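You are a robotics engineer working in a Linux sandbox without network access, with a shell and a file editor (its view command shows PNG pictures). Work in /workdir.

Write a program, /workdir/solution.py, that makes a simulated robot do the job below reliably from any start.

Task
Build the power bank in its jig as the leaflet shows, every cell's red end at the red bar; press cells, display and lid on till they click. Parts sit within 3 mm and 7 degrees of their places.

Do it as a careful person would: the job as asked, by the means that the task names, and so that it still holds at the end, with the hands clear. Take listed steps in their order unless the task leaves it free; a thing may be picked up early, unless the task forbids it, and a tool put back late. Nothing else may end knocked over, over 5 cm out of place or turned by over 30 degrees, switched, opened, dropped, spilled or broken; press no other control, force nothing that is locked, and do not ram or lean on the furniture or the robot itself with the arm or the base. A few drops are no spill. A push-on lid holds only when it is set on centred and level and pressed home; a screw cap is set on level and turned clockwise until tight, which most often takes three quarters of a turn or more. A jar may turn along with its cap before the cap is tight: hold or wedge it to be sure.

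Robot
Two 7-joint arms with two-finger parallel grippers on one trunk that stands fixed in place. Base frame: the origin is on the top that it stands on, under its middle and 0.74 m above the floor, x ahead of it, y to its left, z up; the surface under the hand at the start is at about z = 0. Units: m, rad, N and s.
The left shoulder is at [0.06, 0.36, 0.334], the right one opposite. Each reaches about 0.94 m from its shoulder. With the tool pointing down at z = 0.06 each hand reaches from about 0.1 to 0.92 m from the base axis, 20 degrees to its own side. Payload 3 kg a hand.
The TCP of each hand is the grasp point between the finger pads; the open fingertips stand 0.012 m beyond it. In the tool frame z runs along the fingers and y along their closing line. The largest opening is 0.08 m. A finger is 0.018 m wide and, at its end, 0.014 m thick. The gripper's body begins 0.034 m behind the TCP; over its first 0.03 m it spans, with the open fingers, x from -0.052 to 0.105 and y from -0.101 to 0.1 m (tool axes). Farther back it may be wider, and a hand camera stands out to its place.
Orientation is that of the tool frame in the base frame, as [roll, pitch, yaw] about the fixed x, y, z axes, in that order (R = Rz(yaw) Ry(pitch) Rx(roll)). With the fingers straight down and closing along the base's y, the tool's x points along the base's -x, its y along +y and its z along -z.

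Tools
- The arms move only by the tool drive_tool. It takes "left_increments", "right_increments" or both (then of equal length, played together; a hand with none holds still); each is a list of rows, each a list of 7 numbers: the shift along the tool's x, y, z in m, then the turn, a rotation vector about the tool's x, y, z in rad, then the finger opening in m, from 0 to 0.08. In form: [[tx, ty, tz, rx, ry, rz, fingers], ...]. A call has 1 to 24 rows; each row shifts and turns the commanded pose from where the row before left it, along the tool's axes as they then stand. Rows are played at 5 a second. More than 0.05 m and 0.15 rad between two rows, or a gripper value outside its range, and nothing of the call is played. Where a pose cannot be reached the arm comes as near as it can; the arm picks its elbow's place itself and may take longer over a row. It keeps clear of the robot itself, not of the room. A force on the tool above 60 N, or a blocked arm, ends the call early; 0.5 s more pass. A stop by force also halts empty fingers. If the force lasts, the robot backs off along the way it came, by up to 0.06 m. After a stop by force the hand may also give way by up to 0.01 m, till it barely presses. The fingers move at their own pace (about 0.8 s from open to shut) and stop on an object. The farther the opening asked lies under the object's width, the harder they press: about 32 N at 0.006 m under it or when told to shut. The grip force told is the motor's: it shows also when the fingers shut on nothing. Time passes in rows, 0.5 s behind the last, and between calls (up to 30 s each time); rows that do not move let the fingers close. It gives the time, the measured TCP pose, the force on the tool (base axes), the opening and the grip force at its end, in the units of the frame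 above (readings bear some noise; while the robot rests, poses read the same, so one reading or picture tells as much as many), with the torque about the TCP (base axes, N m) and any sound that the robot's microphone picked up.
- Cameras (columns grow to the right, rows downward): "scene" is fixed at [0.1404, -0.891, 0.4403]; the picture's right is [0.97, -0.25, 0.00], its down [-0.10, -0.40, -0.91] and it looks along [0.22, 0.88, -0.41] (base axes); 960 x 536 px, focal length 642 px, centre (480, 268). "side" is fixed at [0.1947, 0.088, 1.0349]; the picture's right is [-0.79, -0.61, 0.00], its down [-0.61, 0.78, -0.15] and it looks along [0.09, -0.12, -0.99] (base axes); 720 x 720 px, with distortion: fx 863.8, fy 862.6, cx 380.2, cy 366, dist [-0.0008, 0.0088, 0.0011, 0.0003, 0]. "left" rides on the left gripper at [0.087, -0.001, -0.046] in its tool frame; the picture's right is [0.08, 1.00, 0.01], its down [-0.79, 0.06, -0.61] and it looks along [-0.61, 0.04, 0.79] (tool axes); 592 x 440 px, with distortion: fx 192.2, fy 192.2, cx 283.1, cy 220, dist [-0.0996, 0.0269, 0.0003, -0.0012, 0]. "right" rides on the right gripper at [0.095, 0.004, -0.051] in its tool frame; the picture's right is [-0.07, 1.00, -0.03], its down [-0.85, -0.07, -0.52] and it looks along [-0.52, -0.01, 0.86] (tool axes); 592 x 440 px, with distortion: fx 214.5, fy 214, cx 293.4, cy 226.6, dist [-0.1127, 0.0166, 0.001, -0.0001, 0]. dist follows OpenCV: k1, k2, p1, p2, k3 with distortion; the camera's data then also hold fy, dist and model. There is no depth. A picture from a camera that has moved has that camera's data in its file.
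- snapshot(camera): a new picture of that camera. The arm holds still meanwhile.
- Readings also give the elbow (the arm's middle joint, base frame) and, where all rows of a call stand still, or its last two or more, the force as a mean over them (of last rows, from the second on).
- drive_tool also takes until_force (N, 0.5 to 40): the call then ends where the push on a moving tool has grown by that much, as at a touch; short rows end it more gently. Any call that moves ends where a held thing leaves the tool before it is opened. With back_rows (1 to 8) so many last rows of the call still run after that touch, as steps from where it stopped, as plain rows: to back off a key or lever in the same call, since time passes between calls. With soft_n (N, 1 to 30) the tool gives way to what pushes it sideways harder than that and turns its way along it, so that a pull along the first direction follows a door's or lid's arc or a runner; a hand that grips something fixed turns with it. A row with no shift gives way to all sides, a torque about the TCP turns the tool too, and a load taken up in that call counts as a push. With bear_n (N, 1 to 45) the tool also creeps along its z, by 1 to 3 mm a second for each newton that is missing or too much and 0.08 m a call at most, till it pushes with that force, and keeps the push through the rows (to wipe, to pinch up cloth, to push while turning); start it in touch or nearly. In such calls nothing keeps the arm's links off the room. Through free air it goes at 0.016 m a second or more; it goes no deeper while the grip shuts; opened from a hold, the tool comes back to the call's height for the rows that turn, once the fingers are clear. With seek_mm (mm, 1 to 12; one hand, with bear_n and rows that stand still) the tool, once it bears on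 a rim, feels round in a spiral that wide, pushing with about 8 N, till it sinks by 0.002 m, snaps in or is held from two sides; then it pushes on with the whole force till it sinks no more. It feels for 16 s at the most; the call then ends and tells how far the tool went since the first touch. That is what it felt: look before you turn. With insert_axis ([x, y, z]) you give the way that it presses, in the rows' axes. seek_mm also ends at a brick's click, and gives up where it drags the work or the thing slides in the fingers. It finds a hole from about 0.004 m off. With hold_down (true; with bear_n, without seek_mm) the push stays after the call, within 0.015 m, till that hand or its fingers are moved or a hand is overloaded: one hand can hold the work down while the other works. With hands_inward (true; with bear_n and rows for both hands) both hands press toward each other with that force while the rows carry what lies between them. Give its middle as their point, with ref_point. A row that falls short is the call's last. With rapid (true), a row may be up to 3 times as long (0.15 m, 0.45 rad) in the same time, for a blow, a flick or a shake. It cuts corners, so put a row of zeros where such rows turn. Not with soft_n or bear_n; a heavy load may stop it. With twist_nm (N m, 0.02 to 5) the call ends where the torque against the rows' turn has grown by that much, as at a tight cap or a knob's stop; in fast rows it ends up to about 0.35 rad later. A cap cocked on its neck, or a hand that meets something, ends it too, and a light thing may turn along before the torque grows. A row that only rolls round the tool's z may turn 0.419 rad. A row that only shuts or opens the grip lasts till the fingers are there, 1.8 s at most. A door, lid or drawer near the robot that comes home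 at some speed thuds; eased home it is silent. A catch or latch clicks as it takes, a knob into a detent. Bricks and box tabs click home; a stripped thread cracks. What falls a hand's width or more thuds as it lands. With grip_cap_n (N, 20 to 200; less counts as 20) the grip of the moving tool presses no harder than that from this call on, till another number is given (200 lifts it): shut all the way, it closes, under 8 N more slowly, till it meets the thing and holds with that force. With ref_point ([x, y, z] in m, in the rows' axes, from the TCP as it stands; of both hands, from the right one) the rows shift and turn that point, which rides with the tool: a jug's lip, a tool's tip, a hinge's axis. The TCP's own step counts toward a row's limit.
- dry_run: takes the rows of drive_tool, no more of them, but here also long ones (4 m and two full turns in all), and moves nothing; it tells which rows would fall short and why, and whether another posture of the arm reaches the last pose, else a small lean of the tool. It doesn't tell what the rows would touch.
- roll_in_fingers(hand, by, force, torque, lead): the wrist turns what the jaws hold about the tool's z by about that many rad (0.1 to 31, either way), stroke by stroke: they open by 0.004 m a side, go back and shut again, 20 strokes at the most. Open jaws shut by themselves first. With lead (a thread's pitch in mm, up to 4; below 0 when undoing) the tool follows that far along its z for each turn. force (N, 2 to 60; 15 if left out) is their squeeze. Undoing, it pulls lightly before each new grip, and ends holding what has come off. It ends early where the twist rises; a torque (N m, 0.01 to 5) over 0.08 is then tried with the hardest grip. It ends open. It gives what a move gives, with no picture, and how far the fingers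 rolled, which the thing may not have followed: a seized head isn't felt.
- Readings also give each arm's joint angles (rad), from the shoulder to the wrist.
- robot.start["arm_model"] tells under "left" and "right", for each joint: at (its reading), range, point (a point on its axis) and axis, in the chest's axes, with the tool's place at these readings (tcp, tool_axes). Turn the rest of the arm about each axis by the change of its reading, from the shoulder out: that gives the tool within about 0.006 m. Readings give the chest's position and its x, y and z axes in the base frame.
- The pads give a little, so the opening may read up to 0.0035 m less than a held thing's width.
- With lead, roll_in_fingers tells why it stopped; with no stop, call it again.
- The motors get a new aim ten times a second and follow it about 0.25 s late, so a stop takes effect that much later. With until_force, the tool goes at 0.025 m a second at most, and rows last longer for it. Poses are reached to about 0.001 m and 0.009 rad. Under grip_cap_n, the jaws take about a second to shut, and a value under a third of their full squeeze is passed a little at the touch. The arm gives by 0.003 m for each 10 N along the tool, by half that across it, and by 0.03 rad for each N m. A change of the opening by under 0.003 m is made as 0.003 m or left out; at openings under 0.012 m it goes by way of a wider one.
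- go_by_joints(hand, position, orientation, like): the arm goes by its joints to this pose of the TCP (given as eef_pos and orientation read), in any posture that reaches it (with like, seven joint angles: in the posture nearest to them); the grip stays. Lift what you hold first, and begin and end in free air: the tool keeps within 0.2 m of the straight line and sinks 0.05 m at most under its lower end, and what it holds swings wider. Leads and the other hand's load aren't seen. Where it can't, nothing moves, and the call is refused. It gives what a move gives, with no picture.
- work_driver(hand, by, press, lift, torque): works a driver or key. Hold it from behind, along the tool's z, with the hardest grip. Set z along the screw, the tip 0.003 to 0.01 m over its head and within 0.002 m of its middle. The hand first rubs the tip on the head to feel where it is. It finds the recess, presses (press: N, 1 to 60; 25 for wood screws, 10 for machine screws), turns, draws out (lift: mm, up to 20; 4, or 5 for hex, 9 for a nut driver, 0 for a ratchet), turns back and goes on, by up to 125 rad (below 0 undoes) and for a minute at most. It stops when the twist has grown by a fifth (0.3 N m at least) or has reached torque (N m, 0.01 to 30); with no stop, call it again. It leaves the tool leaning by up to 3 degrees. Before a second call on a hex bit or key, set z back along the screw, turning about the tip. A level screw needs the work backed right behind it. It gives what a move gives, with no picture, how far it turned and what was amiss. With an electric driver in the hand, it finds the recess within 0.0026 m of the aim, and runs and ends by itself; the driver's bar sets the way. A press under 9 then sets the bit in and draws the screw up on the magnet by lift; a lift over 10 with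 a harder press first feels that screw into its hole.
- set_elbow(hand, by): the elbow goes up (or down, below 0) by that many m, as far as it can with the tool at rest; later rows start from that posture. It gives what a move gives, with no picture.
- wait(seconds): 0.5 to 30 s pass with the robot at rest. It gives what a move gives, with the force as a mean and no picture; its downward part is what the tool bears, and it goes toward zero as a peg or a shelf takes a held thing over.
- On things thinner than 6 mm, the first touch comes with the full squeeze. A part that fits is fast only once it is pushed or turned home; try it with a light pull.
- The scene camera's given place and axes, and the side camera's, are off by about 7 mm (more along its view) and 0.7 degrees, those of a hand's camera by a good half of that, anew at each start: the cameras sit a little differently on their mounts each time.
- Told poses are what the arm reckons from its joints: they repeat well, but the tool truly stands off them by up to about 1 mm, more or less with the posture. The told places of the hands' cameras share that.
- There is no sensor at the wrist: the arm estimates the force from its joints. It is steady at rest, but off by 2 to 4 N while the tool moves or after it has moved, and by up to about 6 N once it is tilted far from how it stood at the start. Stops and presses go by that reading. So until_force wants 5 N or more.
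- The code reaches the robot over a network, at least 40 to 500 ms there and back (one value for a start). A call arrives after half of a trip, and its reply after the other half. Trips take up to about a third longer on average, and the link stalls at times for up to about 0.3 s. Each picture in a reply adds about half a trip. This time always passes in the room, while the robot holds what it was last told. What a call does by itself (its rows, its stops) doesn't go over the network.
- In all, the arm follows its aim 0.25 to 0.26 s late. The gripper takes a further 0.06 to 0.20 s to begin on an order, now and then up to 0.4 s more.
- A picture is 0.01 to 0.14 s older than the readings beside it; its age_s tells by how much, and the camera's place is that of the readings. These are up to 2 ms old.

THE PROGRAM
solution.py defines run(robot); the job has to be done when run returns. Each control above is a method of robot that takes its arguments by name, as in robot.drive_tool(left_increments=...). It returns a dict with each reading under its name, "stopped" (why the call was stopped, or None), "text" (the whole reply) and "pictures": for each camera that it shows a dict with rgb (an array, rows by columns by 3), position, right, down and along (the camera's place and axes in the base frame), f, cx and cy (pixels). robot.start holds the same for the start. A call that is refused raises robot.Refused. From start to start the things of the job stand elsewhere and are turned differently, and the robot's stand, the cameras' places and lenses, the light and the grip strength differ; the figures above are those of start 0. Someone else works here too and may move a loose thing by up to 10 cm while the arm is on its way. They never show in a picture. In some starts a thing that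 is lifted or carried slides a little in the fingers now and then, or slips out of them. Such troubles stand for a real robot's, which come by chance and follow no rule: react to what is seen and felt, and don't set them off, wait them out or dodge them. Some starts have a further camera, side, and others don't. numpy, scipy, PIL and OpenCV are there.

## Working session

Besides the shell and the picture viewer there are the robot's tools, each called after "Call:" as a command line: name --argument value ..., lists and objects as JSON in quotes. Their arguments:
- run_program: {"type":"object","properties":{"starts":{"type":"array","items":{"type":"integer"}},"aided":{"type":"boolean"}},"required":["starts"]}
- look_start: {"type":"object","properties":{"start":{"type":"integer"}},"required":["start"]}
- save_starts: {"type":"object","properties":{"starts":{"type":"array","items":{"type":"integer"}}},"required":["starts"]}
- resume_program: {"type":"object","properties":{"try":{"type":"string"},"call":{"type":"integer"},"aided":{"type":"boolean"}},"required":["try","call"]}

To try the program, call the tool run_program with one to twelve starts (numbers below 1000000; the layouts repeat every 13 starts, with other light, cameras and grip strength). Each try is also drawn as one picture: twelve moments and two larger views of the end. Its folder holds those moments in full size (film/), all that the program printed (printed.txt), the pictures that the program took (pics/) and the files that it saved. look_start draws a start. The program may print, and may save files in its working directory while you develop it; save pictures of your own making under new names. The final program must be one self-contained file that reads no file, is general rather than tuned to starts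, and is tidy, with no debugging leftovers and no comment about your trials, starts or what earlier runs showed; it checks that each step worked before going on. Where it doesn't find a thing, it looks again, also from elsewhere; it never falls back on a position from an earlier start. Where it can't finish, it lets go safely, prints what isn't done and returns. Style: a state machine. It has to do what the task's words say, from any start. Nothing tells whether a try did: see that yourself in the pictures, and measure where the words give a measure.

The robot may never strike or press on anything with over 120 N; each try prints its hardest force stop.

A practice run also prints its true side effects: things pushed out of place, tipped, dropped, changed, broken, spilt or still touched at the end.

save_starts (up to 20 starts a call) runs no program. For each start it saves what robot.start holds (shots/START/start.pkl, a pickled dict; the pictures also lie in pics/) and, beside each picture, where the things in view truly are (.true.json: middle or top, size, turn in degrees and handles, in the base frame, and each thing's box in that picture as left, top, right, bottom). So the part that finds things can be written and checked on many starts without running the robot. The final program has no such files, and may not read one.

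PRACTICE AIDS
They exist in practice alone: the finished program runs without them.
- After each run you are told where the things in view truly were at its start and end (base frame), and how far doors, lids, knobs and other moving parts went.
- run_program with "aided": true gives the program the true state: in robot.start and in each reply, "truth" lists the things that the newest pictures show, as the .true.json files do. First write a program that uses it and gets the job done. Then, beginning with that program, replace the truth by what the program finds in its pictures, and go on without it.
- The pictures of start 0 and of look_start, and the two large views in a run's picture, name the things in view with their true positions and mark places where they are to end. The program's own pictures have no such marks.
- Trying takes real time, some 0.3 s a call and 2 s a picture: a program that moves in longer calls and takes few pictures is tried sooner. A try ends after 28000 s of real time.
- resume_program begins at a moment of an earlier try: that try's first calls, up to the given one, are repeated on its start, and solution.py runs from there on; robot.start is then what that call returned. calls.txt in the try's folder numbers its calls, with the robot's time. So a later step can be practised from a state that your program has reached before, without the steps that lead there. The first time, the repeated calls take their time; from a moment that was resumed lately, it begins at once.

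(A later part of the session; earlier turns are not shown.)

Call:
run_program --starts '[4]' --aided true

```text
start 4: the program ran to its end; ended at 686 s after 471 calls; force stops 0; side effects: pb cell0 is still touched; picture: runs/011_start4/film.png
truly, at the start (base frame, m): power bank shell middle [0.461, -0.002, 0.002], turned -88.0 degrees; red contact bar middle [0.491, 0.217, 0.003], turned -91.0 degrees; black contact bar middle [0.449, 0.218, 0.003], turned -91.0 degrees; power bank board middle [0.375, -0.154, 0.007], turned -91.0 degrees; port plate middle [0.238, -0.165, 0.005], turned -1.0 degrees; cell strap middle [0.298, -0.2, 0.003], turned -91.0 degrees; lamp reflector middle [0.218, -0.211, 0.0], turned -79.0 degrees; power button middle [0.23, 0.073, -0.003], turned 102.0 degrees; round cell middle [0.427, 0.36, 0.0], turned -126.0 degrees; round cell middle [0.375, 0.22, 0.004], turned -91.0 degrees; round cell middle [0.374, 0.165, 0.004], turned -91.0 degrees; round cell middle [0.277, 0.347, -0.001], turned -131.0 degrees; round cell middle [0.27, 0.221, 0.004], turned -91.0 degrees; round cell middle [0.269, 0.167, 0.004], turned -91.0 degrees; charge display middle [0.144, -0.16, -0.005], turned 96.0 degrees; power bank lid middle [0.388, -0.332, 0.008], turned 13.0 degrees
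truly, at the end (base frame, m): power bank shell middle [0.303, 0.01, 0.011], turned -91.0 degrees; red contact bar middle [0.34, 0.034, 0.01], turned -91.0 degrees; black contact bar middle [0.268, 0.036, 0.009], turned -91.0 degrees; power bank board middle [0.303, -0.061, 0.013], turned -91.0 degrees; port plate middle [0.302, -0.086, 0.011], turned -91.0 degrees; cell strap middle [0.298, -0.2, 0.003], turned -91.0 degrees; lamp reflector middle [0.218, -0.211, 0.0], turned -79.0 degrees; power button middle [0.23, 0.073, -0.003], turned 102.0 degrees; round cell middle [0.303, -0.022, 0.038], turned -91.0 degrees; round cell middle [0.304, 0.024, 0.01], turned -91.0 degrees; round cell middle [0.304, 0.071, 0.01], turned -91.0 degrees; round cell middle [0.303, 0.0, 0.011], turned -91.0 degrees; round cell middle [0.304, 0.047, 0.01], turned -91.0 degrees; round cell middle [0.305, 0.094, 0.011], turned -91.0 degrees; charge display middle [0.144, -0.16, -0.005], turned 96.0 degrees; power bank lid middle [0.388, -0.332, 0.008], turned 13.0 degrees
Setback: the cell isn't in the fingers
Not done: cell, strap, display, reflector, button, lid
```

```bash
cd /workdir && cat $(ls runs/*/log.txt | tail -1) | cut -c1-220 | head -120
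```

```text
  start -> survey
  scale 1.0577 level -10.25 missing [] [('leaflet', array([530., -41.])), ('beyond', array([ 530., -496.]))] [302.77  10.24  -1.79  -0.13   0.04 -90.97]
== step 0 shell call 66 t 93
    sight [71] [ 0.12  0.32 -0.42 -1.44 -0.03 -0.1 ] [0.98] foot 0.19
    sight [71, 74] [ 0.01 -0.1   0.43  0.   -0.    0.04] [0.97 0.98] foot 0.62
    home 2 [-0.09 -0.18 -0.11 -1.31  2.7  -0.26]
  approach left grip 25.1 cost 0.52 drop 0.0 [460.63  12.07   9.25  -0.    -0.     0.     0.04] [ 0.    0.   -0.   -0.02]
    [77] feel [ 0.53 -0.28  0.23] z 9.48 F [-1.5  1.6 -0.4] gap 30.40
    [78] feel  z 9.48 F [-3.2  1.5  0.5] gap 25.20
  grasp gap-width -1.35 hold [ -0.89 -13.59 -19.19   0.12   0.28 -89.77]
    base [83] [-0.52  0.3   0.   -0.    0.   -0.03] [ 0.61 44.  ]
  bring hold change [-0.09 -0.09 -0.    0.03 -0.02 -0.02]
    home 6 [-0.3  -0.04  0.06 -4.18  1.17 -0.79]
    [91] stopped in row 4 (left hand): the force on the tool changed by as much as was asked; the commanded pose now lies on the row's line, as far along as the tool got
    [91] feel [-0.1   0.66  5.97] z 23.01 F [-1.6  0.6  0. ] gap 25.20
    [93] feel  z 23.01 F [-1.6  0.1 -1.2] gap 30.10
  insert -> check
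    [95] feel  z 43.61 F [ 0.  -0.8 -1.9] gap 79.70
    base [96, 99] [ 0.32 -0.38  0.   -0.   -0.    0.04] [  0.85 261.  ]
    sight [96, 99] [ 0.01 -0.38  0.44  0.13 -0.04  0.21] [0.97 0.99] foot 8.90
  check shell [-0.29  0.    0.41  0.13 -0.04  0.18] -> next_step
== step 1 red bar call 99 t 139
    sight [104] [-0.22 -0.04  0.6  -0.42 -0.06  0.05] [0.95] foot 3.95
    sight [104, 107] [ 2.   -0.43  1.97 -1.05  2.44  0.01] [0.92 0.86] foot 2.89
    home 3 [ 0.07 -0.25 -0.38  2.76  0.02  3.43]
  approach left grip 2.3 cost 0.02 drop 0.0 [490.67 214.06  20.55   0.04   0.02  -0.    -1.59] [-0.   -0.    0.   -1.58]
    [111] feel [ 0.01  0.21 -0.01] z 20.54 F [-1.7 -0.1  1.3] gap 14.50
    [112] feel  z 20.64 F [-2.1  0.7  0. ] gap 1.00
  grasp gap-width -1.43 hold [  0.31  -0.1  -25.13  -0.25   0.24  -0.21]
    base [117] [-0.12  0.27 -0.   -0.   -0.   -0.06] [  0.99 178.  ]
  bring hold change [ 2.45  0.01 -0.   -0.   -0.01 -0.1 ]
    home 6 [ 0.62  0.4  -0.24 -4.12  1.21  2.97]
    [125] stopped in row 6 (left hand): the force on the tool changed by as much as was asked; the commanded pose now lies on the row's line, as far along as the tool got
    [125] feel [0.23 0.1  4.39] z 30.00 F [-0.9 -0.7  1.3] gap 1.00
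    [127] feel  z 30.10 F [-1.6 -0.4  0.3] gap 6.00
  insert -> check
    [129] feel  z 50.40 F [-0.7  0.1 -1.7] gap 80.10
    base [130, 133] [-0.14  0.61 -0.    0.   -0.   -0.1 ] [  0.96 434.  ]
    sight [130, 133] [ 0.76  0.39 -0.24 -0.29  1.13 -0.1 ] [0.84 0.71] foot 9.37
  check red bar [-23.26  33.85   1.77  -0.29   1.13  -0.  ] -> next_step
== step 2 black bar call 133 t 180
    sight [137] [ 0.12  0.02  0.01 -0.    0.    0.13] [0.78] foot 4.08
    sight [137, 140] [-0.35 -0.34 -0.19 -1.9  -0.   -0.19] [0.76 0.92] foot 3.92
    home 4 [-0.3   0.11 -0.45 -1.69 -2.78 -0.91]
  approach left grip 2.3 cost 0.09 drop 0.0 [448.49 217.91  18.57  -0.    -0.     0.    -1.59] [-0.   -0.    0.   -1.59]
    [145] feel [-0.1   0.32  0.13] z 18.70 F [-0.9 -2.3 -0.2] gap 14.50
    [146] feel  z 18.70 F [-0.8 -2.3  0.1] gap 1.00
  grasp gap-width -1.43 hold [  0.36  -0.06 -25.16  -0.05  -0.03  -0.03]
    base [151] [-0.47 -0.41 -0.   -0.   -0.   -0.  ] [  0.98 128.  ]
  bring hold change [-0.08 -0.04 -0.    0.19 -0.02 -0.06]
    home 6 [-0.3   0.34  0.22 -4.95  2.96  0.26]
    [159] stopped in row 8 (left hand): the force on the tool changed by as much as was asked; the commanded pose now lies on the row's line, as far along as the tool got
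    [159] feel [ 0.52 -0.06 -0.24] z 25.38 F [0.3 0.  1.7] gap 1.00
    [161] feel  z 25.38 F [0.3 0.3 1.5] gap 6.00
  insert -> check
    [163] feel  z 44.98 F [-1.8  0.4 -0.2] gap 80.10
    base [164, 167] [ 0.4  -0.12  0.    0.   -0.   -0.12] [  0.98 358.  ]
    sight [164, 167] [ 7.14 -0.86 10.69 -2.49  5.23  0.15] [0.63 0.76] foot 15.20
  check black bar [-17.6  -34.83  12.11  -2.49   5.23   0.15] -> next_step
== step 3 board call 167 t 218
    sight [171] [-0.07  0.14 -0.2  -0.02  0.05 -0.08] [0.96] foot 11.46
    sight [171, 174] [ 0.02  0.01  0.22 -0.    0.    0.05] [0.97 0.88] foot 11.68
    home 2 [-0.05 -0.14 -0.03 -4.08  3.02 -0.18]
  approach left grip 28.9 cost 0.06 drop 0.0 [ 365.09 -167.02   18.72    0.      0.     -0.     -1.59] [-0.   -0.    0.   -1.59]
    [177] feel [-0.14  0.06 -0.24] z 18.48 F [-2.4  0.  -1.6] gap 36.40
    [178] feel  z 18.48 F [-2.2  0.  -1.3] gap 29.10
  grasp gap-width -1.47 hold [-13.69   9.41 -17.1   -0.27  -0.02   0.15]
    base [183] [ 0.09  0.15 -0.   -0.    0.    0.03] [ 0.98 84.  ]
  bring hold change [ 0.12  0.09 -0.    0.01 -0.06  0.02]
    home 3 [ 0.11 -0.03  0.11 -2.42 -0.39 -0.46]
    [188] stopped in row 6 (left hand): the force on the tool changed by as much as was asked; the commanded pose now lies on the row's line, as far along as the tool got
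    [188] feel [ 0.12 -0.43  2.05] z 26.42 F [-0.6  0.2  1.9] gap 29.10
    [190] feel  z 26.52 F [-0.1 -0.5  1.3] gap 35.00
  insert -> check
    [192] feel  z 46.12 F [-2.1 -1.  -1.3] gap 80.10
    base [193, 196] [ 0.59 -0.53 -0.   -0.   -0.   -0.2 ] [  0.95 195.  ]
    sight [193, 196] [ 0.36 -0.33  0.21 -0.    0.   -0.06] [0.79 0.79] foot 18.10
  check board [66.29  0.42  8.7  -0.    0.    0.14] -> next_step
== step 4 port plate call 196 t 245
    sight [200] [ 0.12 -0.15  0.37 -0.04 -0.42  0.04] [0.89] foot 4.65
    sight [200, 203] [-0.01  0.02  0.12 -0.   -0.    0.02] [0.89 0.78] foot 4.77
    home 5 [-0.09  0.3   0.   -0.28  0.98  0.79]
  approach left grip 2.3 cost 0.14 drop 0.0 [ 237.68 -164.94   22.7    -0.      0.      0.     -1.59] [-0.   -0.    0.   -3.16]
    [209] feel [-0.38  0.4  -0.12] z 22.59 F [-1.3 -0.5  0. ] gap 14.50
    [210] feel  z 22.59 F [-1.1 -0.6  0.2] gap 1.00
  grasp gap-width -1.43 hold [  0.29  -0.17 -28.04  -0.01  -0.11  89.61]
    base [215] [ 0.41  0.41  0.   -0.    0.    0.05] [  0.8 102. ]
  bring hold change [-0.03  0.18 -0.    0.03  0.   -0.26]
    home 6 [ 0.09 -0.09  0.37  4.23 -5.22 -0.38]
    [223] stopped in row 8 (left hand): the force on the tool changed by as much as was asked; the commanded pose now lies on the row's line, as far along as the tool got
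    [223] feel [0.19 0.01 0.71] z 29.21 F [-2.7  1.3  1.6] gap 1.00
    [225] feel  z 29.31 F [-2.7  0.5  1.4] gap 6.00
  insert -> check
    [227] feel  z 49.11 F [-1.4 -0.8 -1.1] gap 80.10
    base [228, 231] [-0.3  -0.15  0.   -0.    0.    0.05] [  0.84 217.  ]
    sight [228, 231] [ 0.63 -1.48 -0.18  2.04 -7.53  2.18] [0.57 0.08] foot 9.66
  check port plate [91.08 -1.34  1.82  1.91 -7.57  2.01] -> next_step
== step 5 cell call 231 t 281
    sight [239] [ 0.4  -0.47 -0.19  0.4   6.   -0.05] [0.94] foot 3.94
    sight [239, 242] [-0.14  0.    0.12 -0.66  0.    0.09] [0.92 0.86] foot 4.43
    home 2 [ 0.24 -0.14  0.25 -4.01  2.57 -0.47]
  approach right grip 18.2 cost 1.12 drop 5.5 [268.47 167.43  12.22  -0.1    0.     0.     3.13] [-0.   -0.    0.    3.12]
    [245] feel [ 0.09  0.35 -0.42] z 11.80 F [-0.5 -0.1 -1.2] gap 25.70
    [246] feel  z 11.80 F [-0.6 -0.3 -1.1] gap 17.70
  grasp gap-width -1.57 hold [-0.07 -0.01 -8.49  0.07  6.18 89.97]
    base [251] [-0.6  -0.2  -0.   -0.   -0.   -0.13] [  0.85 121.  ]
  bring hold change [ 0.   -0.04 -0.    0.    0.02 -0.07]
    home 4 [ 0.1  -0.17 -0.03  1.39  0.37  0.72]
    [257] stopped in row 4 (right hand): the force on the tool changed by as much as was asked; the commanded pose now lies on the row's line, as far along as the tool got
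    [257] feel [ 0.5  -0.27 10.68] z 34.74 F [-0.3 -0.3  0. ] gap 17.70
    [259] feel  z 34.84 F [-0.4  0.   0. ] gap 23.60
  insert -> press
    [263] feel [ 0.37  0.38 10.76] z 40.34 F [ 0.7  0.2 -0.7] gap 0.00
    [264] feel [-0.08 -0.13 11.68] z 38.74 F [0.2 0.3 1.5] gap 0.00
    [265] feel [ 0.22  0.17 13.08] z 37.64 F [ 0.2 -0.3  5.1] gap 0.00
    [266] feel [ 0.52  0.07 12.98] z 35.04 F [0.4 0.1 5.1] gap 0.00
    [267] feel [ 0.62 -0.03 14.98] z 34.54 F [ 0.8 -0.4  9.7] gap 0.00
    [268] feel [ 0.52  0.07 16.98] z 34.04 F [-0.2 -1.5 15. ] gap 0.00
    [269] feel [ 0.72  0.17 18.98] z 33.54 F [-1.  -2.4 21.4] gap 0.00
    [270] feel [ 0.92  0.57 21.08] z 33.14 F [-1.8 -4.6 28.8] gap 0.00
```

```bash
cd /workdir && cat mk.sh && wc -l src/*.py dev/*.py && cat src/a_head.py src/b_shapes.py
```

```text
#!/bin/bash
# ./mk.sh [until] [resume state file]   -> dev solution;   ./mk.sh final -> clean solution
cd /workdir
if [ "$1" = final ]; then cat src/*.py > solution.py; else cat src/*.py dev/hook.py > solution.py; echo "UNTIL=${1:-99}; RESUME='$2'" >> solution.py; [ -n "$3" ] && cat $3 >> solution.py; fi
python -c "exec(open('solution.py').read())" && wc -l solution.py
    68 src/a_head.py
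   328 src/b_shapes.py
   382 src/c_vision.py
   182 src/d_find.py
   130 src/e_arm.py
   189 src/f_bench.py
   281 src/g_job.py
    48 dev/ba0.py
    47 dev/ba1.py
    51 dev/dims.py
    93 dev/hook.py
    38 dev/lab.py
    22 dev/m0.py
    17 dev/t1.py
    18 dev/t2.py
    15 dev/t3.py
    23 dev/t4.py
    12 dev/t5.py
    23 dev/t6.py
    11 dev/t7.py
    14 dev/t8.py
    15 dev/vlib.py
    23 dev/x1.py
    35 dev/x2.py
    15 dev/x3.py
    15 dev/x4.py
    43 dev/xlib.py
  2138 total
"""Builds the power bank in its jig with two arms and their hand cameras.

Lengths are in mm and angles in rad, except where the robot is spoken to. A pose is a 4 x 4 matrix.
A part's own axes are those of the finished power bank: x from the cells toward the board,
y toward the red bar, z up.
"""
import itertools
from collections import namedtuple

import cv2
import numpy as np
from scipy.spatial.transform import Rotation

X, Y, Z = np.eye(3)


# ---------------------------------------------------------------------------------------- geometry

def pose(at=(0, 0, 0), turn=(0, 0, 0)):
    T = np.eye(4)
    T[:3, :3] = Rotation.from_rotvec(np.array(turn, float)).as_matrix()
    T[:3, 3] = at
    return T


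def inverse(T):
    return np.linalg.inv(T)


def carry(T, points):
    return np.asarray(points) @ T[:3, :3].T + T[:3, 3]


def nudged(T, step):
    """T shifted by step[:3] and turned about its own origin by step[3:], both in base axes."""
    out = pose(turn=step[3:]) @ T
    out[:3, 3] = T[:3, 3] + step[:3]
    return out


def difference(T, origin):
    """The step that nudges origin into T."""
    turn = Rotation.from_matrix(T[:3, :3] @ origin[:3, :3].T).as_rotvec()
    return np.r_[T[:3, 3] - origin[:3, 3], turn]


def raised(T, by):
    return pose(by * Z) @ T


def unit(v):
    return v / np.maximum(np.linalg.norm(v, axis=-1, keepdims=True), 1e-12)


def dot(a, b):
    return (a * b).sum(-1)


def wrapped(angle):
    return (angle + np.pi) % (2 * np.pi) - np.pi


def heading(v):
    return np.arctan2(v[1], v[0])


def angle_between(a, b):
    return np.arccos(np.clip(dot(unit(a), unit(b)), -1, 1))


# ------------------------------------------------------------------------------- the parts' shapes
# Sizes of the kit at scale 1. The true scale is measured along with the cameras.

LEAFLET = (212.0, 306.0, np.radians(60))    # half width, length up the sheet, slope; not scaled
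JIG_PLATE = (113.5, 54.4, 8.0)              # half length, half width, height
JIG_SCREW = (107.75, 48.8, 3.25)            # x, y, radius
JIG_END_STOP = (94.2, 100.2, 18.5, 44.4)    # x from, to, y from, to
JIG_SIDE_STOP = (74.5, 94.2, 38.5, 44.4)
JIG_STOP_HEIGHT = 6.6
JIG_MARK = -103.8                           # x of the yellow triangle
SHELL = (93.4, 37.8, 12.0, 1.8, 2.0)        # half length, half width, height, wall, floor
SHELL_SIGN = (23.85, 4.0, 1.0)              # y, half length and half width of the + and - strokes
LEDGE = (48.7, 83.5, 1.0, 21.8, 8.5)        # both x, half width, half length, height
PITCH = 22.1                                # from cell to cell
BAYS_X = -24.05                             # the middle of the six bays
RIB = (1.5, 32.3, 13.0)                     # half width, half length, height
BAR = (66.9, 1.15, 17.0)
BOARD = (19.8, 25.8, 1.6)
SOCKET = (5.4, 19.3, -17.0, -1.1, 6.5, 8.2) # x from, to, both y, half width, top
LAMP_AT = (10.4, 16.4)
DISPLAY_AT = (-11.05, 7.9)
SWITCH_AT = (-11.05, -16.0)
SWITCH = (4.0, 4.6, 10.0)                   # half width, top, top of the stem
BOARD_HOLE = (1.3, 3.95, -21.5, 1.95)       # x, both y, radius
DIODE = (2.6, 1.8)                          # radius, top
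RING = (8.6, 7.7, 4.6)                      # outer and inner radius, top
FRAME = (8.5, 14.5, 1.0, 4.1)               # half width, half length, wall, top
PLATE = (1.15, 29.1, 20.1)
CELL = (9.1, 32.4, 22.5, 30.9)              # radius, half length, both edges of the red band
STRAP = (55.4, 8.85, 2.4)
STRAP_HOLE = (44.2, 2.03)
BUTTON = (5.4, 13.4, 0.5)                   # radius, height, bevel
REFLECTOR = (7.4, 10.0, 6.6)                # radius, height, radius of its bright top
DISPLAY = (6.92, 12.87, 10.0, 5.68, 11.5)   # half width, half length, height, the same of the screen
LID = (93.4, 37.8, 13.3)
HANDLE = (-45.1, 42.5, 6.8, 21.0, 28.4)     # x from, to, half width, z from, to
LID_WINDOW = (55.55, 7.85, 6.4, 11.85)
LID_LENS = (77.0, 16.3, 7.1)
LID_HOLE = (55.5, -16.0, 6.3)

WHITE, BLACK, RED, BLUE, GREEN, YELLOW, WOOD, TOP = range(8)
ROUND = ((0.26, 0.96), (0.7, 0.7), (0.96, 0.26))    # three rectangles that fill a circle


class Shape:
    """Boxes that fill a part, and points on the edges by which it is seen.

    An edge point has the normal of its face, the way out of the face and the face's colour.
    A rim point shows only where the edge is part of the outline.
    A mark is a point that has, or has not, a colour that tells which way round the part is.
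    """

    def __init__(self, spacing, glints=False):
        self.spacing = spacing
        self.glints = glints    # how large a glinting part looks depends on the light
        self.edges, self.flanks, self.marks, self.solids = [], [], [], []

    def solid(self, a, b):
        self.solids.append((np.minimum(a, b), np.maximum(a, b)))

    def post(self, radius, height):
        for wide, long in ROUND:
            self.solid((-wide * radius, -long * radius, 0), (wide * radius, long * radius, height))

    def spread(self, a, b):
        a, b = np.array(a, float), np.array(b, float)
        count = max(1, round(np.linalg.norm(b - a) / self.spacing))
        return a + np.outer((np.arange(count) + 0.7) / (count + 0.4), b - a)

    def line(self, a, b, normal, out, colour, rim=False):
        self.edges += [np.r_[p, normal, out, colour, rim] for p in self.spread(a, b)]

    def patch(self, a, b, colour, normal=Z, rim=False):
        middle, half = np.add(a, b) / 2, np.abs(np.subtract(b, a)) / 2
        for out in (X, -X, Y, -Y, Z, -Z):
            if out @ normal == 0:
                along = np.cross(normal, out) * half
                self.line(middle + out * half - along, middle + out * half + along, normal, out, colour, rim)

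    def box(self, a, b, colour):
        self.solid(a, b)
        middle, half = np.add(a, b) / 2, np.abs(np.subtract(b, a)) / 2
        for normal in (X, -X, Y, -Y, Z, -Z):
            centre, span = middle + normal * half, half * (normal == 0)
            self.patch(centre - span, centre + span, colour, normal, rim=True)

    def spokes(self, radius, axis):
        turns = np.linspace(0, 2 * np.pi, max(12, 4 * round(1.6 * radius / self.spacing)), endpoint=False)
        return np.outer(np.cos(turns), X) + np.outer(np.sin(turns), np.cross(axis, X))

    def disc(self, centre, radius, colour, normal=Z, rim=False, hole=False):
        for spoke in self.spokes(radius, normal):
            self.edges.append(np.r_[centre + radius * spoke, normal, -spoke if hole else spoke, colour, rim])

    def girdle(self, centre, radius, out, colour, rim=False):
        for spoke in self.spokes(radius, out):
            self.edges.append(np.r_[centre + radius * spoke, spoke, out, colour, rim])

    def flank(self, a, b, radius, colour):
        self.flanks += [np.r_[p, unit(np.subtract(b, a)), radius, colour] for p in self.spread(a, b)]

    def mark(self, a, b, normal, colour, has=1):
        self.marks += [np.r_[p, normal, colour, has] for p in self.spread(a, b)]

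    def done(self):
        self.marks = np.array(self.marks).reshape(-1, 8)
        self.edges = np.array(self.edges).reshape(-1, 11)
        self.flanks = np.array(self.flanks).reshape(-1, 8)
        self.solids = np.array(self.solids, float)
        self.low, self.high = self.solids[:, 0].min(0), self.solids[:, 1].max(0)
        return self

    def seen_from(self, eye):
        """Points, tangents, ways out and colours of the edges that face an eye."""
        point, normal, out = self.edges[:, :3], self.edges[:, 3:6], self.edges[:, 6:9]
        colour, rim = self.edges[:, 9], self.edges[:, 10] > 0
        sight = unit(eye - point)
        shows = np.where(rim, (dot(normal, sight) > 0) & (dot(out, sight) <= 0), dot(normal, sight) > 0.3)
        found = [(point[shows], np.cross(normal, out)[shows], (out + normal * rim[:, None])[shows], colour[shows])]
        centre, axis, radius = self.flanks[:, :3], self.flanks[:, 3:6], self.flanks[:, 6:7]
        toward = eye - centre - dot(eye - centre, axis)[:, None] * axis
        lean = np.minimum(radius / np.linalg.norm(toward, axis=1, keepdims=True), 1)
        for side in (1, -1):
            spoke = unit(toward) * lean + side * np.cross(axis, unit(toward)) * np.sqrt(1 - lean ** 2)
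            found.append((centre + radius * spoke, axis, spoke, self.flanks[:, 7]))
        point, tangent, out, colour = (np.concatenate(part) for part in zip(*found))
        return point, tangent, out, colour.astype(int)


def leaflet_shape():
    """The origin is the middle of the sheet's lower edge, and y runs up the sheet."""
    s = Shape(8.0)
    x, y, _ = LEAFLET
    s.solid((-x, 0, -4), (x, y, 0))
    s.solid((-0.6 * x, 0, -150), (0.6 * x, y, 0))
    s.patch((-x, 0, 0), (x, y, 0), WHITE)
    return s.done()


def trunk_shape():
    """The post between the arms, in base axes."""
    s = Shape(0)
    s.post(60, 80)
    s.solid((-110, -30, 80), (102, 30, 128))
    s.solid((-200, -25, 128), (45, 25, 300))
    return s.done()


def foot_shape():
    s = Shape(0)
    s.post(72, 300)
    return s.done()


def beyond_shape():
    """Whatever stands beyond the end of the bench."""
    s = Shape(0)
    s.solid((0, -900, 0), (900, 400, 300))
    return s.done()


def jig_shape():
    """The origin is the middle of the plate's top."""
    s = Shape(4.0)
    x, y, height = JIG_PLATE
    s.solid((-x, -y, -height), (x, y, 0))
    for sx, sy in itertools.product((1, -1), repeat=2):
        s.disc(np.array([sx * JIG_SCREW[0], sy * JIG_SCREW[1], 0.3]), JIG_SCREW[2], WHITE)
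        top, flip = JIG_STOP_HEIGHT, np.array([sx, sy, 1])
        x0, x1, y0, y1 = JIG_END_STOP
        s.solid(flip * (x0, y0, 0), flip * (x1, y1, top))
        s.line(flip * (x1, y0, top), flip * (x1, y1, top), Z, sx * X, BLACK, rim=True)
        s.line(flip * (x1, y0, 0), flip * (x1, y1, 0), sx * X, -Z, BLACK, rim=True)
        s.line(flip * (x0, y0, 0), flip * (x0, JIG_SIDE_STOP[2], 0), -sx * X, -Z, BLACK, rim=True)
        x0, x1, y0, y1 = JIG_SIDE_STOP
        s.solid(flip * (x0, y0, 0), flip * (x1, y1, top))
        s.line(flip * (x0, y1, top), flip * (x1, y1, top), Z, sy * Y, BLACK, rim=True)
        s.line(flip * (x0, y1, 0), flip * (x1, y1, 0), sy * Y, -Z, BLACK, rim=True)
        s.line(flip * (x0, y0, 0), flip * (x1, y0, 0), -sy * Y, -Z, BLACK, rim=True)
    for side in (1, -1):
        s.line((-x, side * y, 0), (x, side * y, 0), Z, side * Y, RED, rim=True)
        s.mark(side * JIG_MARK * X, side * JIG_MARK * X, Z, YELLOW, has=side)
    return s.done()


def bay_x(index):
    return BAYS_X + (index - 2.5) * PITCH


def shell_shape():
    s = Shape(3.0)
    x, y, height, wall, floor = SHELL
    s.solid((-x, -y, 0), (x, y, floor))
    s.solid((-x, -y, 0), (wall - x, y, height))
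    s.line((-x, -y, height), (-x, y, height), Z, -X, WHITE)
    for side in (1, -1):
        s.solid((-x, side * (y - wall), 0), (x, side * y, height))
        s.solid((x - 7, side * 25, 0), (x, side * y, height + 1))
        s.line((-x, side * y, height), (x, side * y, height), Z, side * Y, WHITE)
        s.line((x, side * 25, height), (x, side * y, height), Z, X, WHITE)
    for rib in range(7):
        s.solid((bay_x(rib - 0.5) - RIB[0], -RIB[1], 0), (bay_x(rib - 0.5) + RIB[0], RIB[1], RIB[2]))
    for rib in (1, 5):
        s.solid((bay_x(rib - 0.5) - 1.5, -1.5, 0), (bay_x(rib - 0.5) + 1.5, 1.5, 22.7))
    for ledge in LEDGE[:2]:
        s.solid((ledge - LEDGE[2], -LEDGE[3], 0), (ledge + LEDGE[2], LEDGE[3], LEDGE[4]))
    at, long, short = SHELL_SIGN
    for bay in map(bay_x, range(6)):
        s.patch((bay - long, -at - short, floor), (bay + long, -at + short, floor), BLACK)
        for arm, across in ((X, Y), (-X, Y), (Y, X), (-Y, X)):
            middle = np.array([bay, at, floor])
            s.line(middle + long * arm, middle + long * arm, Z, arm, RED)
            for out in (across, -across):
                s.line(middle + 0.65 * long * arm + short * out, middle + 0.65 * long * arm + short * out, Z, out, RED)
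    return s.done()


def bar_shape(colour, back):
    """The contacts are on the face opposite to back."""
    s = Shape(3.0)
    x, y, height = BAR
    s.solid((-x, -y, 0), (x, y, height))
    s.patch((-x, back * y, 0), (x, back * y, height), colour, back * Y, rim=True)
    s.line((-x, back * y, height), (x, back * y, height), Z, back * Y, colour, rim=True)
    s.line((-x, -back * y, height), (x, -back * y, height), Z, -back * Y, colour, rim=True)
    for side in (1, -1):
        s.mark((-40, side * y, height / 2), (40, side * y, height / 2), side * Y, colour, has=side * back)
    s.spacing = 0.8
    for end in (1, -1):
        s.line((end * x, -0.6 * y, height), (end * x, 0.6 * y, height), Z, end * X, colour, rim=True)
        s.patch((end * x, -y, 0), (end * x, y, height), colour, end * X, rim=True)
    return s.done()


def board_shape():
    s = Shape(2.0)
    x, y, top = BOARD
    s.box((-x, -y, 0), (x, y, top), BLUE)
    for at in SOCKET[2:4]:
        s.solid((SOCKET[0], at - SOCKET[4], top), (SOCKET[1], at + SOCKET[4], SOCKET[5]))
        s.patch((SOCKET[0], at - SOCKET[4], SOCKET[5]), (SOCKET[1], at + SOCKET[4], SOCKET[5]), WHITE, rim=True)
    for at in BOARD_HOLE[1:3]:
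        s.disc(np.array([BOARD_HOLE[0], at, top]), BOARD_HOLE[3], BLUE, rim=True, hole=True)
    s.disc(np.r_[LAMP_AT, DIODE[1]], DIODE[0], YELLOW)
    low, high = np.subtract(SWITCH_AT, SWITCH[0]), np.add(SWITCH_AT, SWITCH[0])
    s.solid(np.r_[low, top], np.r_[high, SWITCH[1]])
    s.solid(np.r_[low + 2, top], np.r_[high - 2, SWITCH[2]])
    s.patch(np.r_[low, SWITCH[1]], np.r_[high, SWITCH[1]], WHITE, rim=True)
    return s.done()


def plate_shape():
    s = Shape(2.0)
    s.box((-PLATE[0], -PLATE[1], 0), PLATE, BLACK)
    for face, end in itertools.product((1, -1), repeat=2):
        s.mark((face * PLATE[0], 9 * end, 10), (face * PLATE[0], 23 * end, 10), face * X, BLACK, has=end)
    return s.done()


def cell_shape():
    """The origin is the cell's middle."""
    s = Shape(2.0)
    radius, end, band, band_end = CELL
    for wide, high in ROUND:
        s.solid((-wide * radius, -end, -high * radius), (wide * radius, end, high * radius))
    s.flank((2 - end) * Y, (band - 1) * Y, radius, GREEN)
    s.flank((band + 1) * Y, (end - 2) * Y, radius, RED)
    s.girdle(band * Y, radius, -Y, RED)
    s.girdle(band_end * Y, radius, Y, RED)
    s.girdle(-end * Y, radius - 0.3, -Y, GREEN, rim=True)
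    return s.done()


def strap_shape():
    s = Shape(2.5)
    s.box((-STRAP[0], -STRAP[1], 0), STRAP, RED)
    for side in (1, -1):
        s.disc(np.array([side * STRAP_HOLE[0], 0, STRAP[2]]), STRAP_HOLE[1], RED, hole=True)
    return s.done()


def button_shape():
    s = Shape(1.2)
    radius, height, bevel = BUTTON
    s.post(radius, height)
    s.flank(0.5 * Z, (height - 0.5) * Z, radius, RED)
    for centre, out, rim in (((height - bevel / 2) * Z, Z, radius - bevel / 2), (0 * Z, -Z, radius)):
        s.disc(centre, rim, RED, out, rim=True)
        s.girdle(centre, rim, out, RED, rim=True)
    return s.done()


def reflector_shape():
    s = Shape(1.0, glints=True)
    radius, height, lens = REFLECTOR
    s.post(radius, height)
    s.disc(height * Z, lens, WHITE)
    return s.done()


def display_shape():
    s = Shape(1.2, glints=True)
    x, y, height, screen_x, screen_y = DISPLAY
    s.solid((-x, -y, 0), (x, y, height))
    s.patch((-screen_x, -screen_y, height), (screen_x, screen_y, height), BLACK)
    return s.done()


def lid_shape():
    s = Shape(3.0)
    x, y, top = LID
    s.box((-x, -y, 0), (x, y, top), BLUE)
    s.solid((HANDLE[0], -HANDLE[2], top), (HANDLE[1], HANDLE[2], HANDLE[4]))
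    s.patch((HANDLE[0], -HANDLE[2], HANDLE[4]), (HANDLE[1], HANDLE[2], HANDLE[4]), BLACK, rim=True)
    s.spacing = 1.5
    middle, half = np.array(LID_WINDOW[:2]), np.array(LID_WINDOW[2:])
    s.patch(np.r_[middle - half, top], np.r_[middle + half, top], BLACK)
    s.disc(np.r_[LID_LENS[:2], top], LID_LENS[2], WHITE)
    s.disc(np.r_[LID_HOLE[:2], top], LID_HOLE[2], BLUE, rim=True, hole=True)
    return s.done()


SHAPES = {"leaflet": leaflet_shape(), "trunk": trunk_shape(), "foot": foot_shape(), "beyond": beyond_shape(),
          "jig": jig_shape(), "shell": shell_shape(), "red bar": bar_shape(RED, 1), "black bar": bar_shape(BLACK, -1),
          "board": board_shape(), "port plate": plate_shape(), "cell": cell_shape(), "strap": strap_shape(),
          "button": button_shape(), "reflector": reflector_shape(), "display": display_shape(), "lid": lid_shape()}
```

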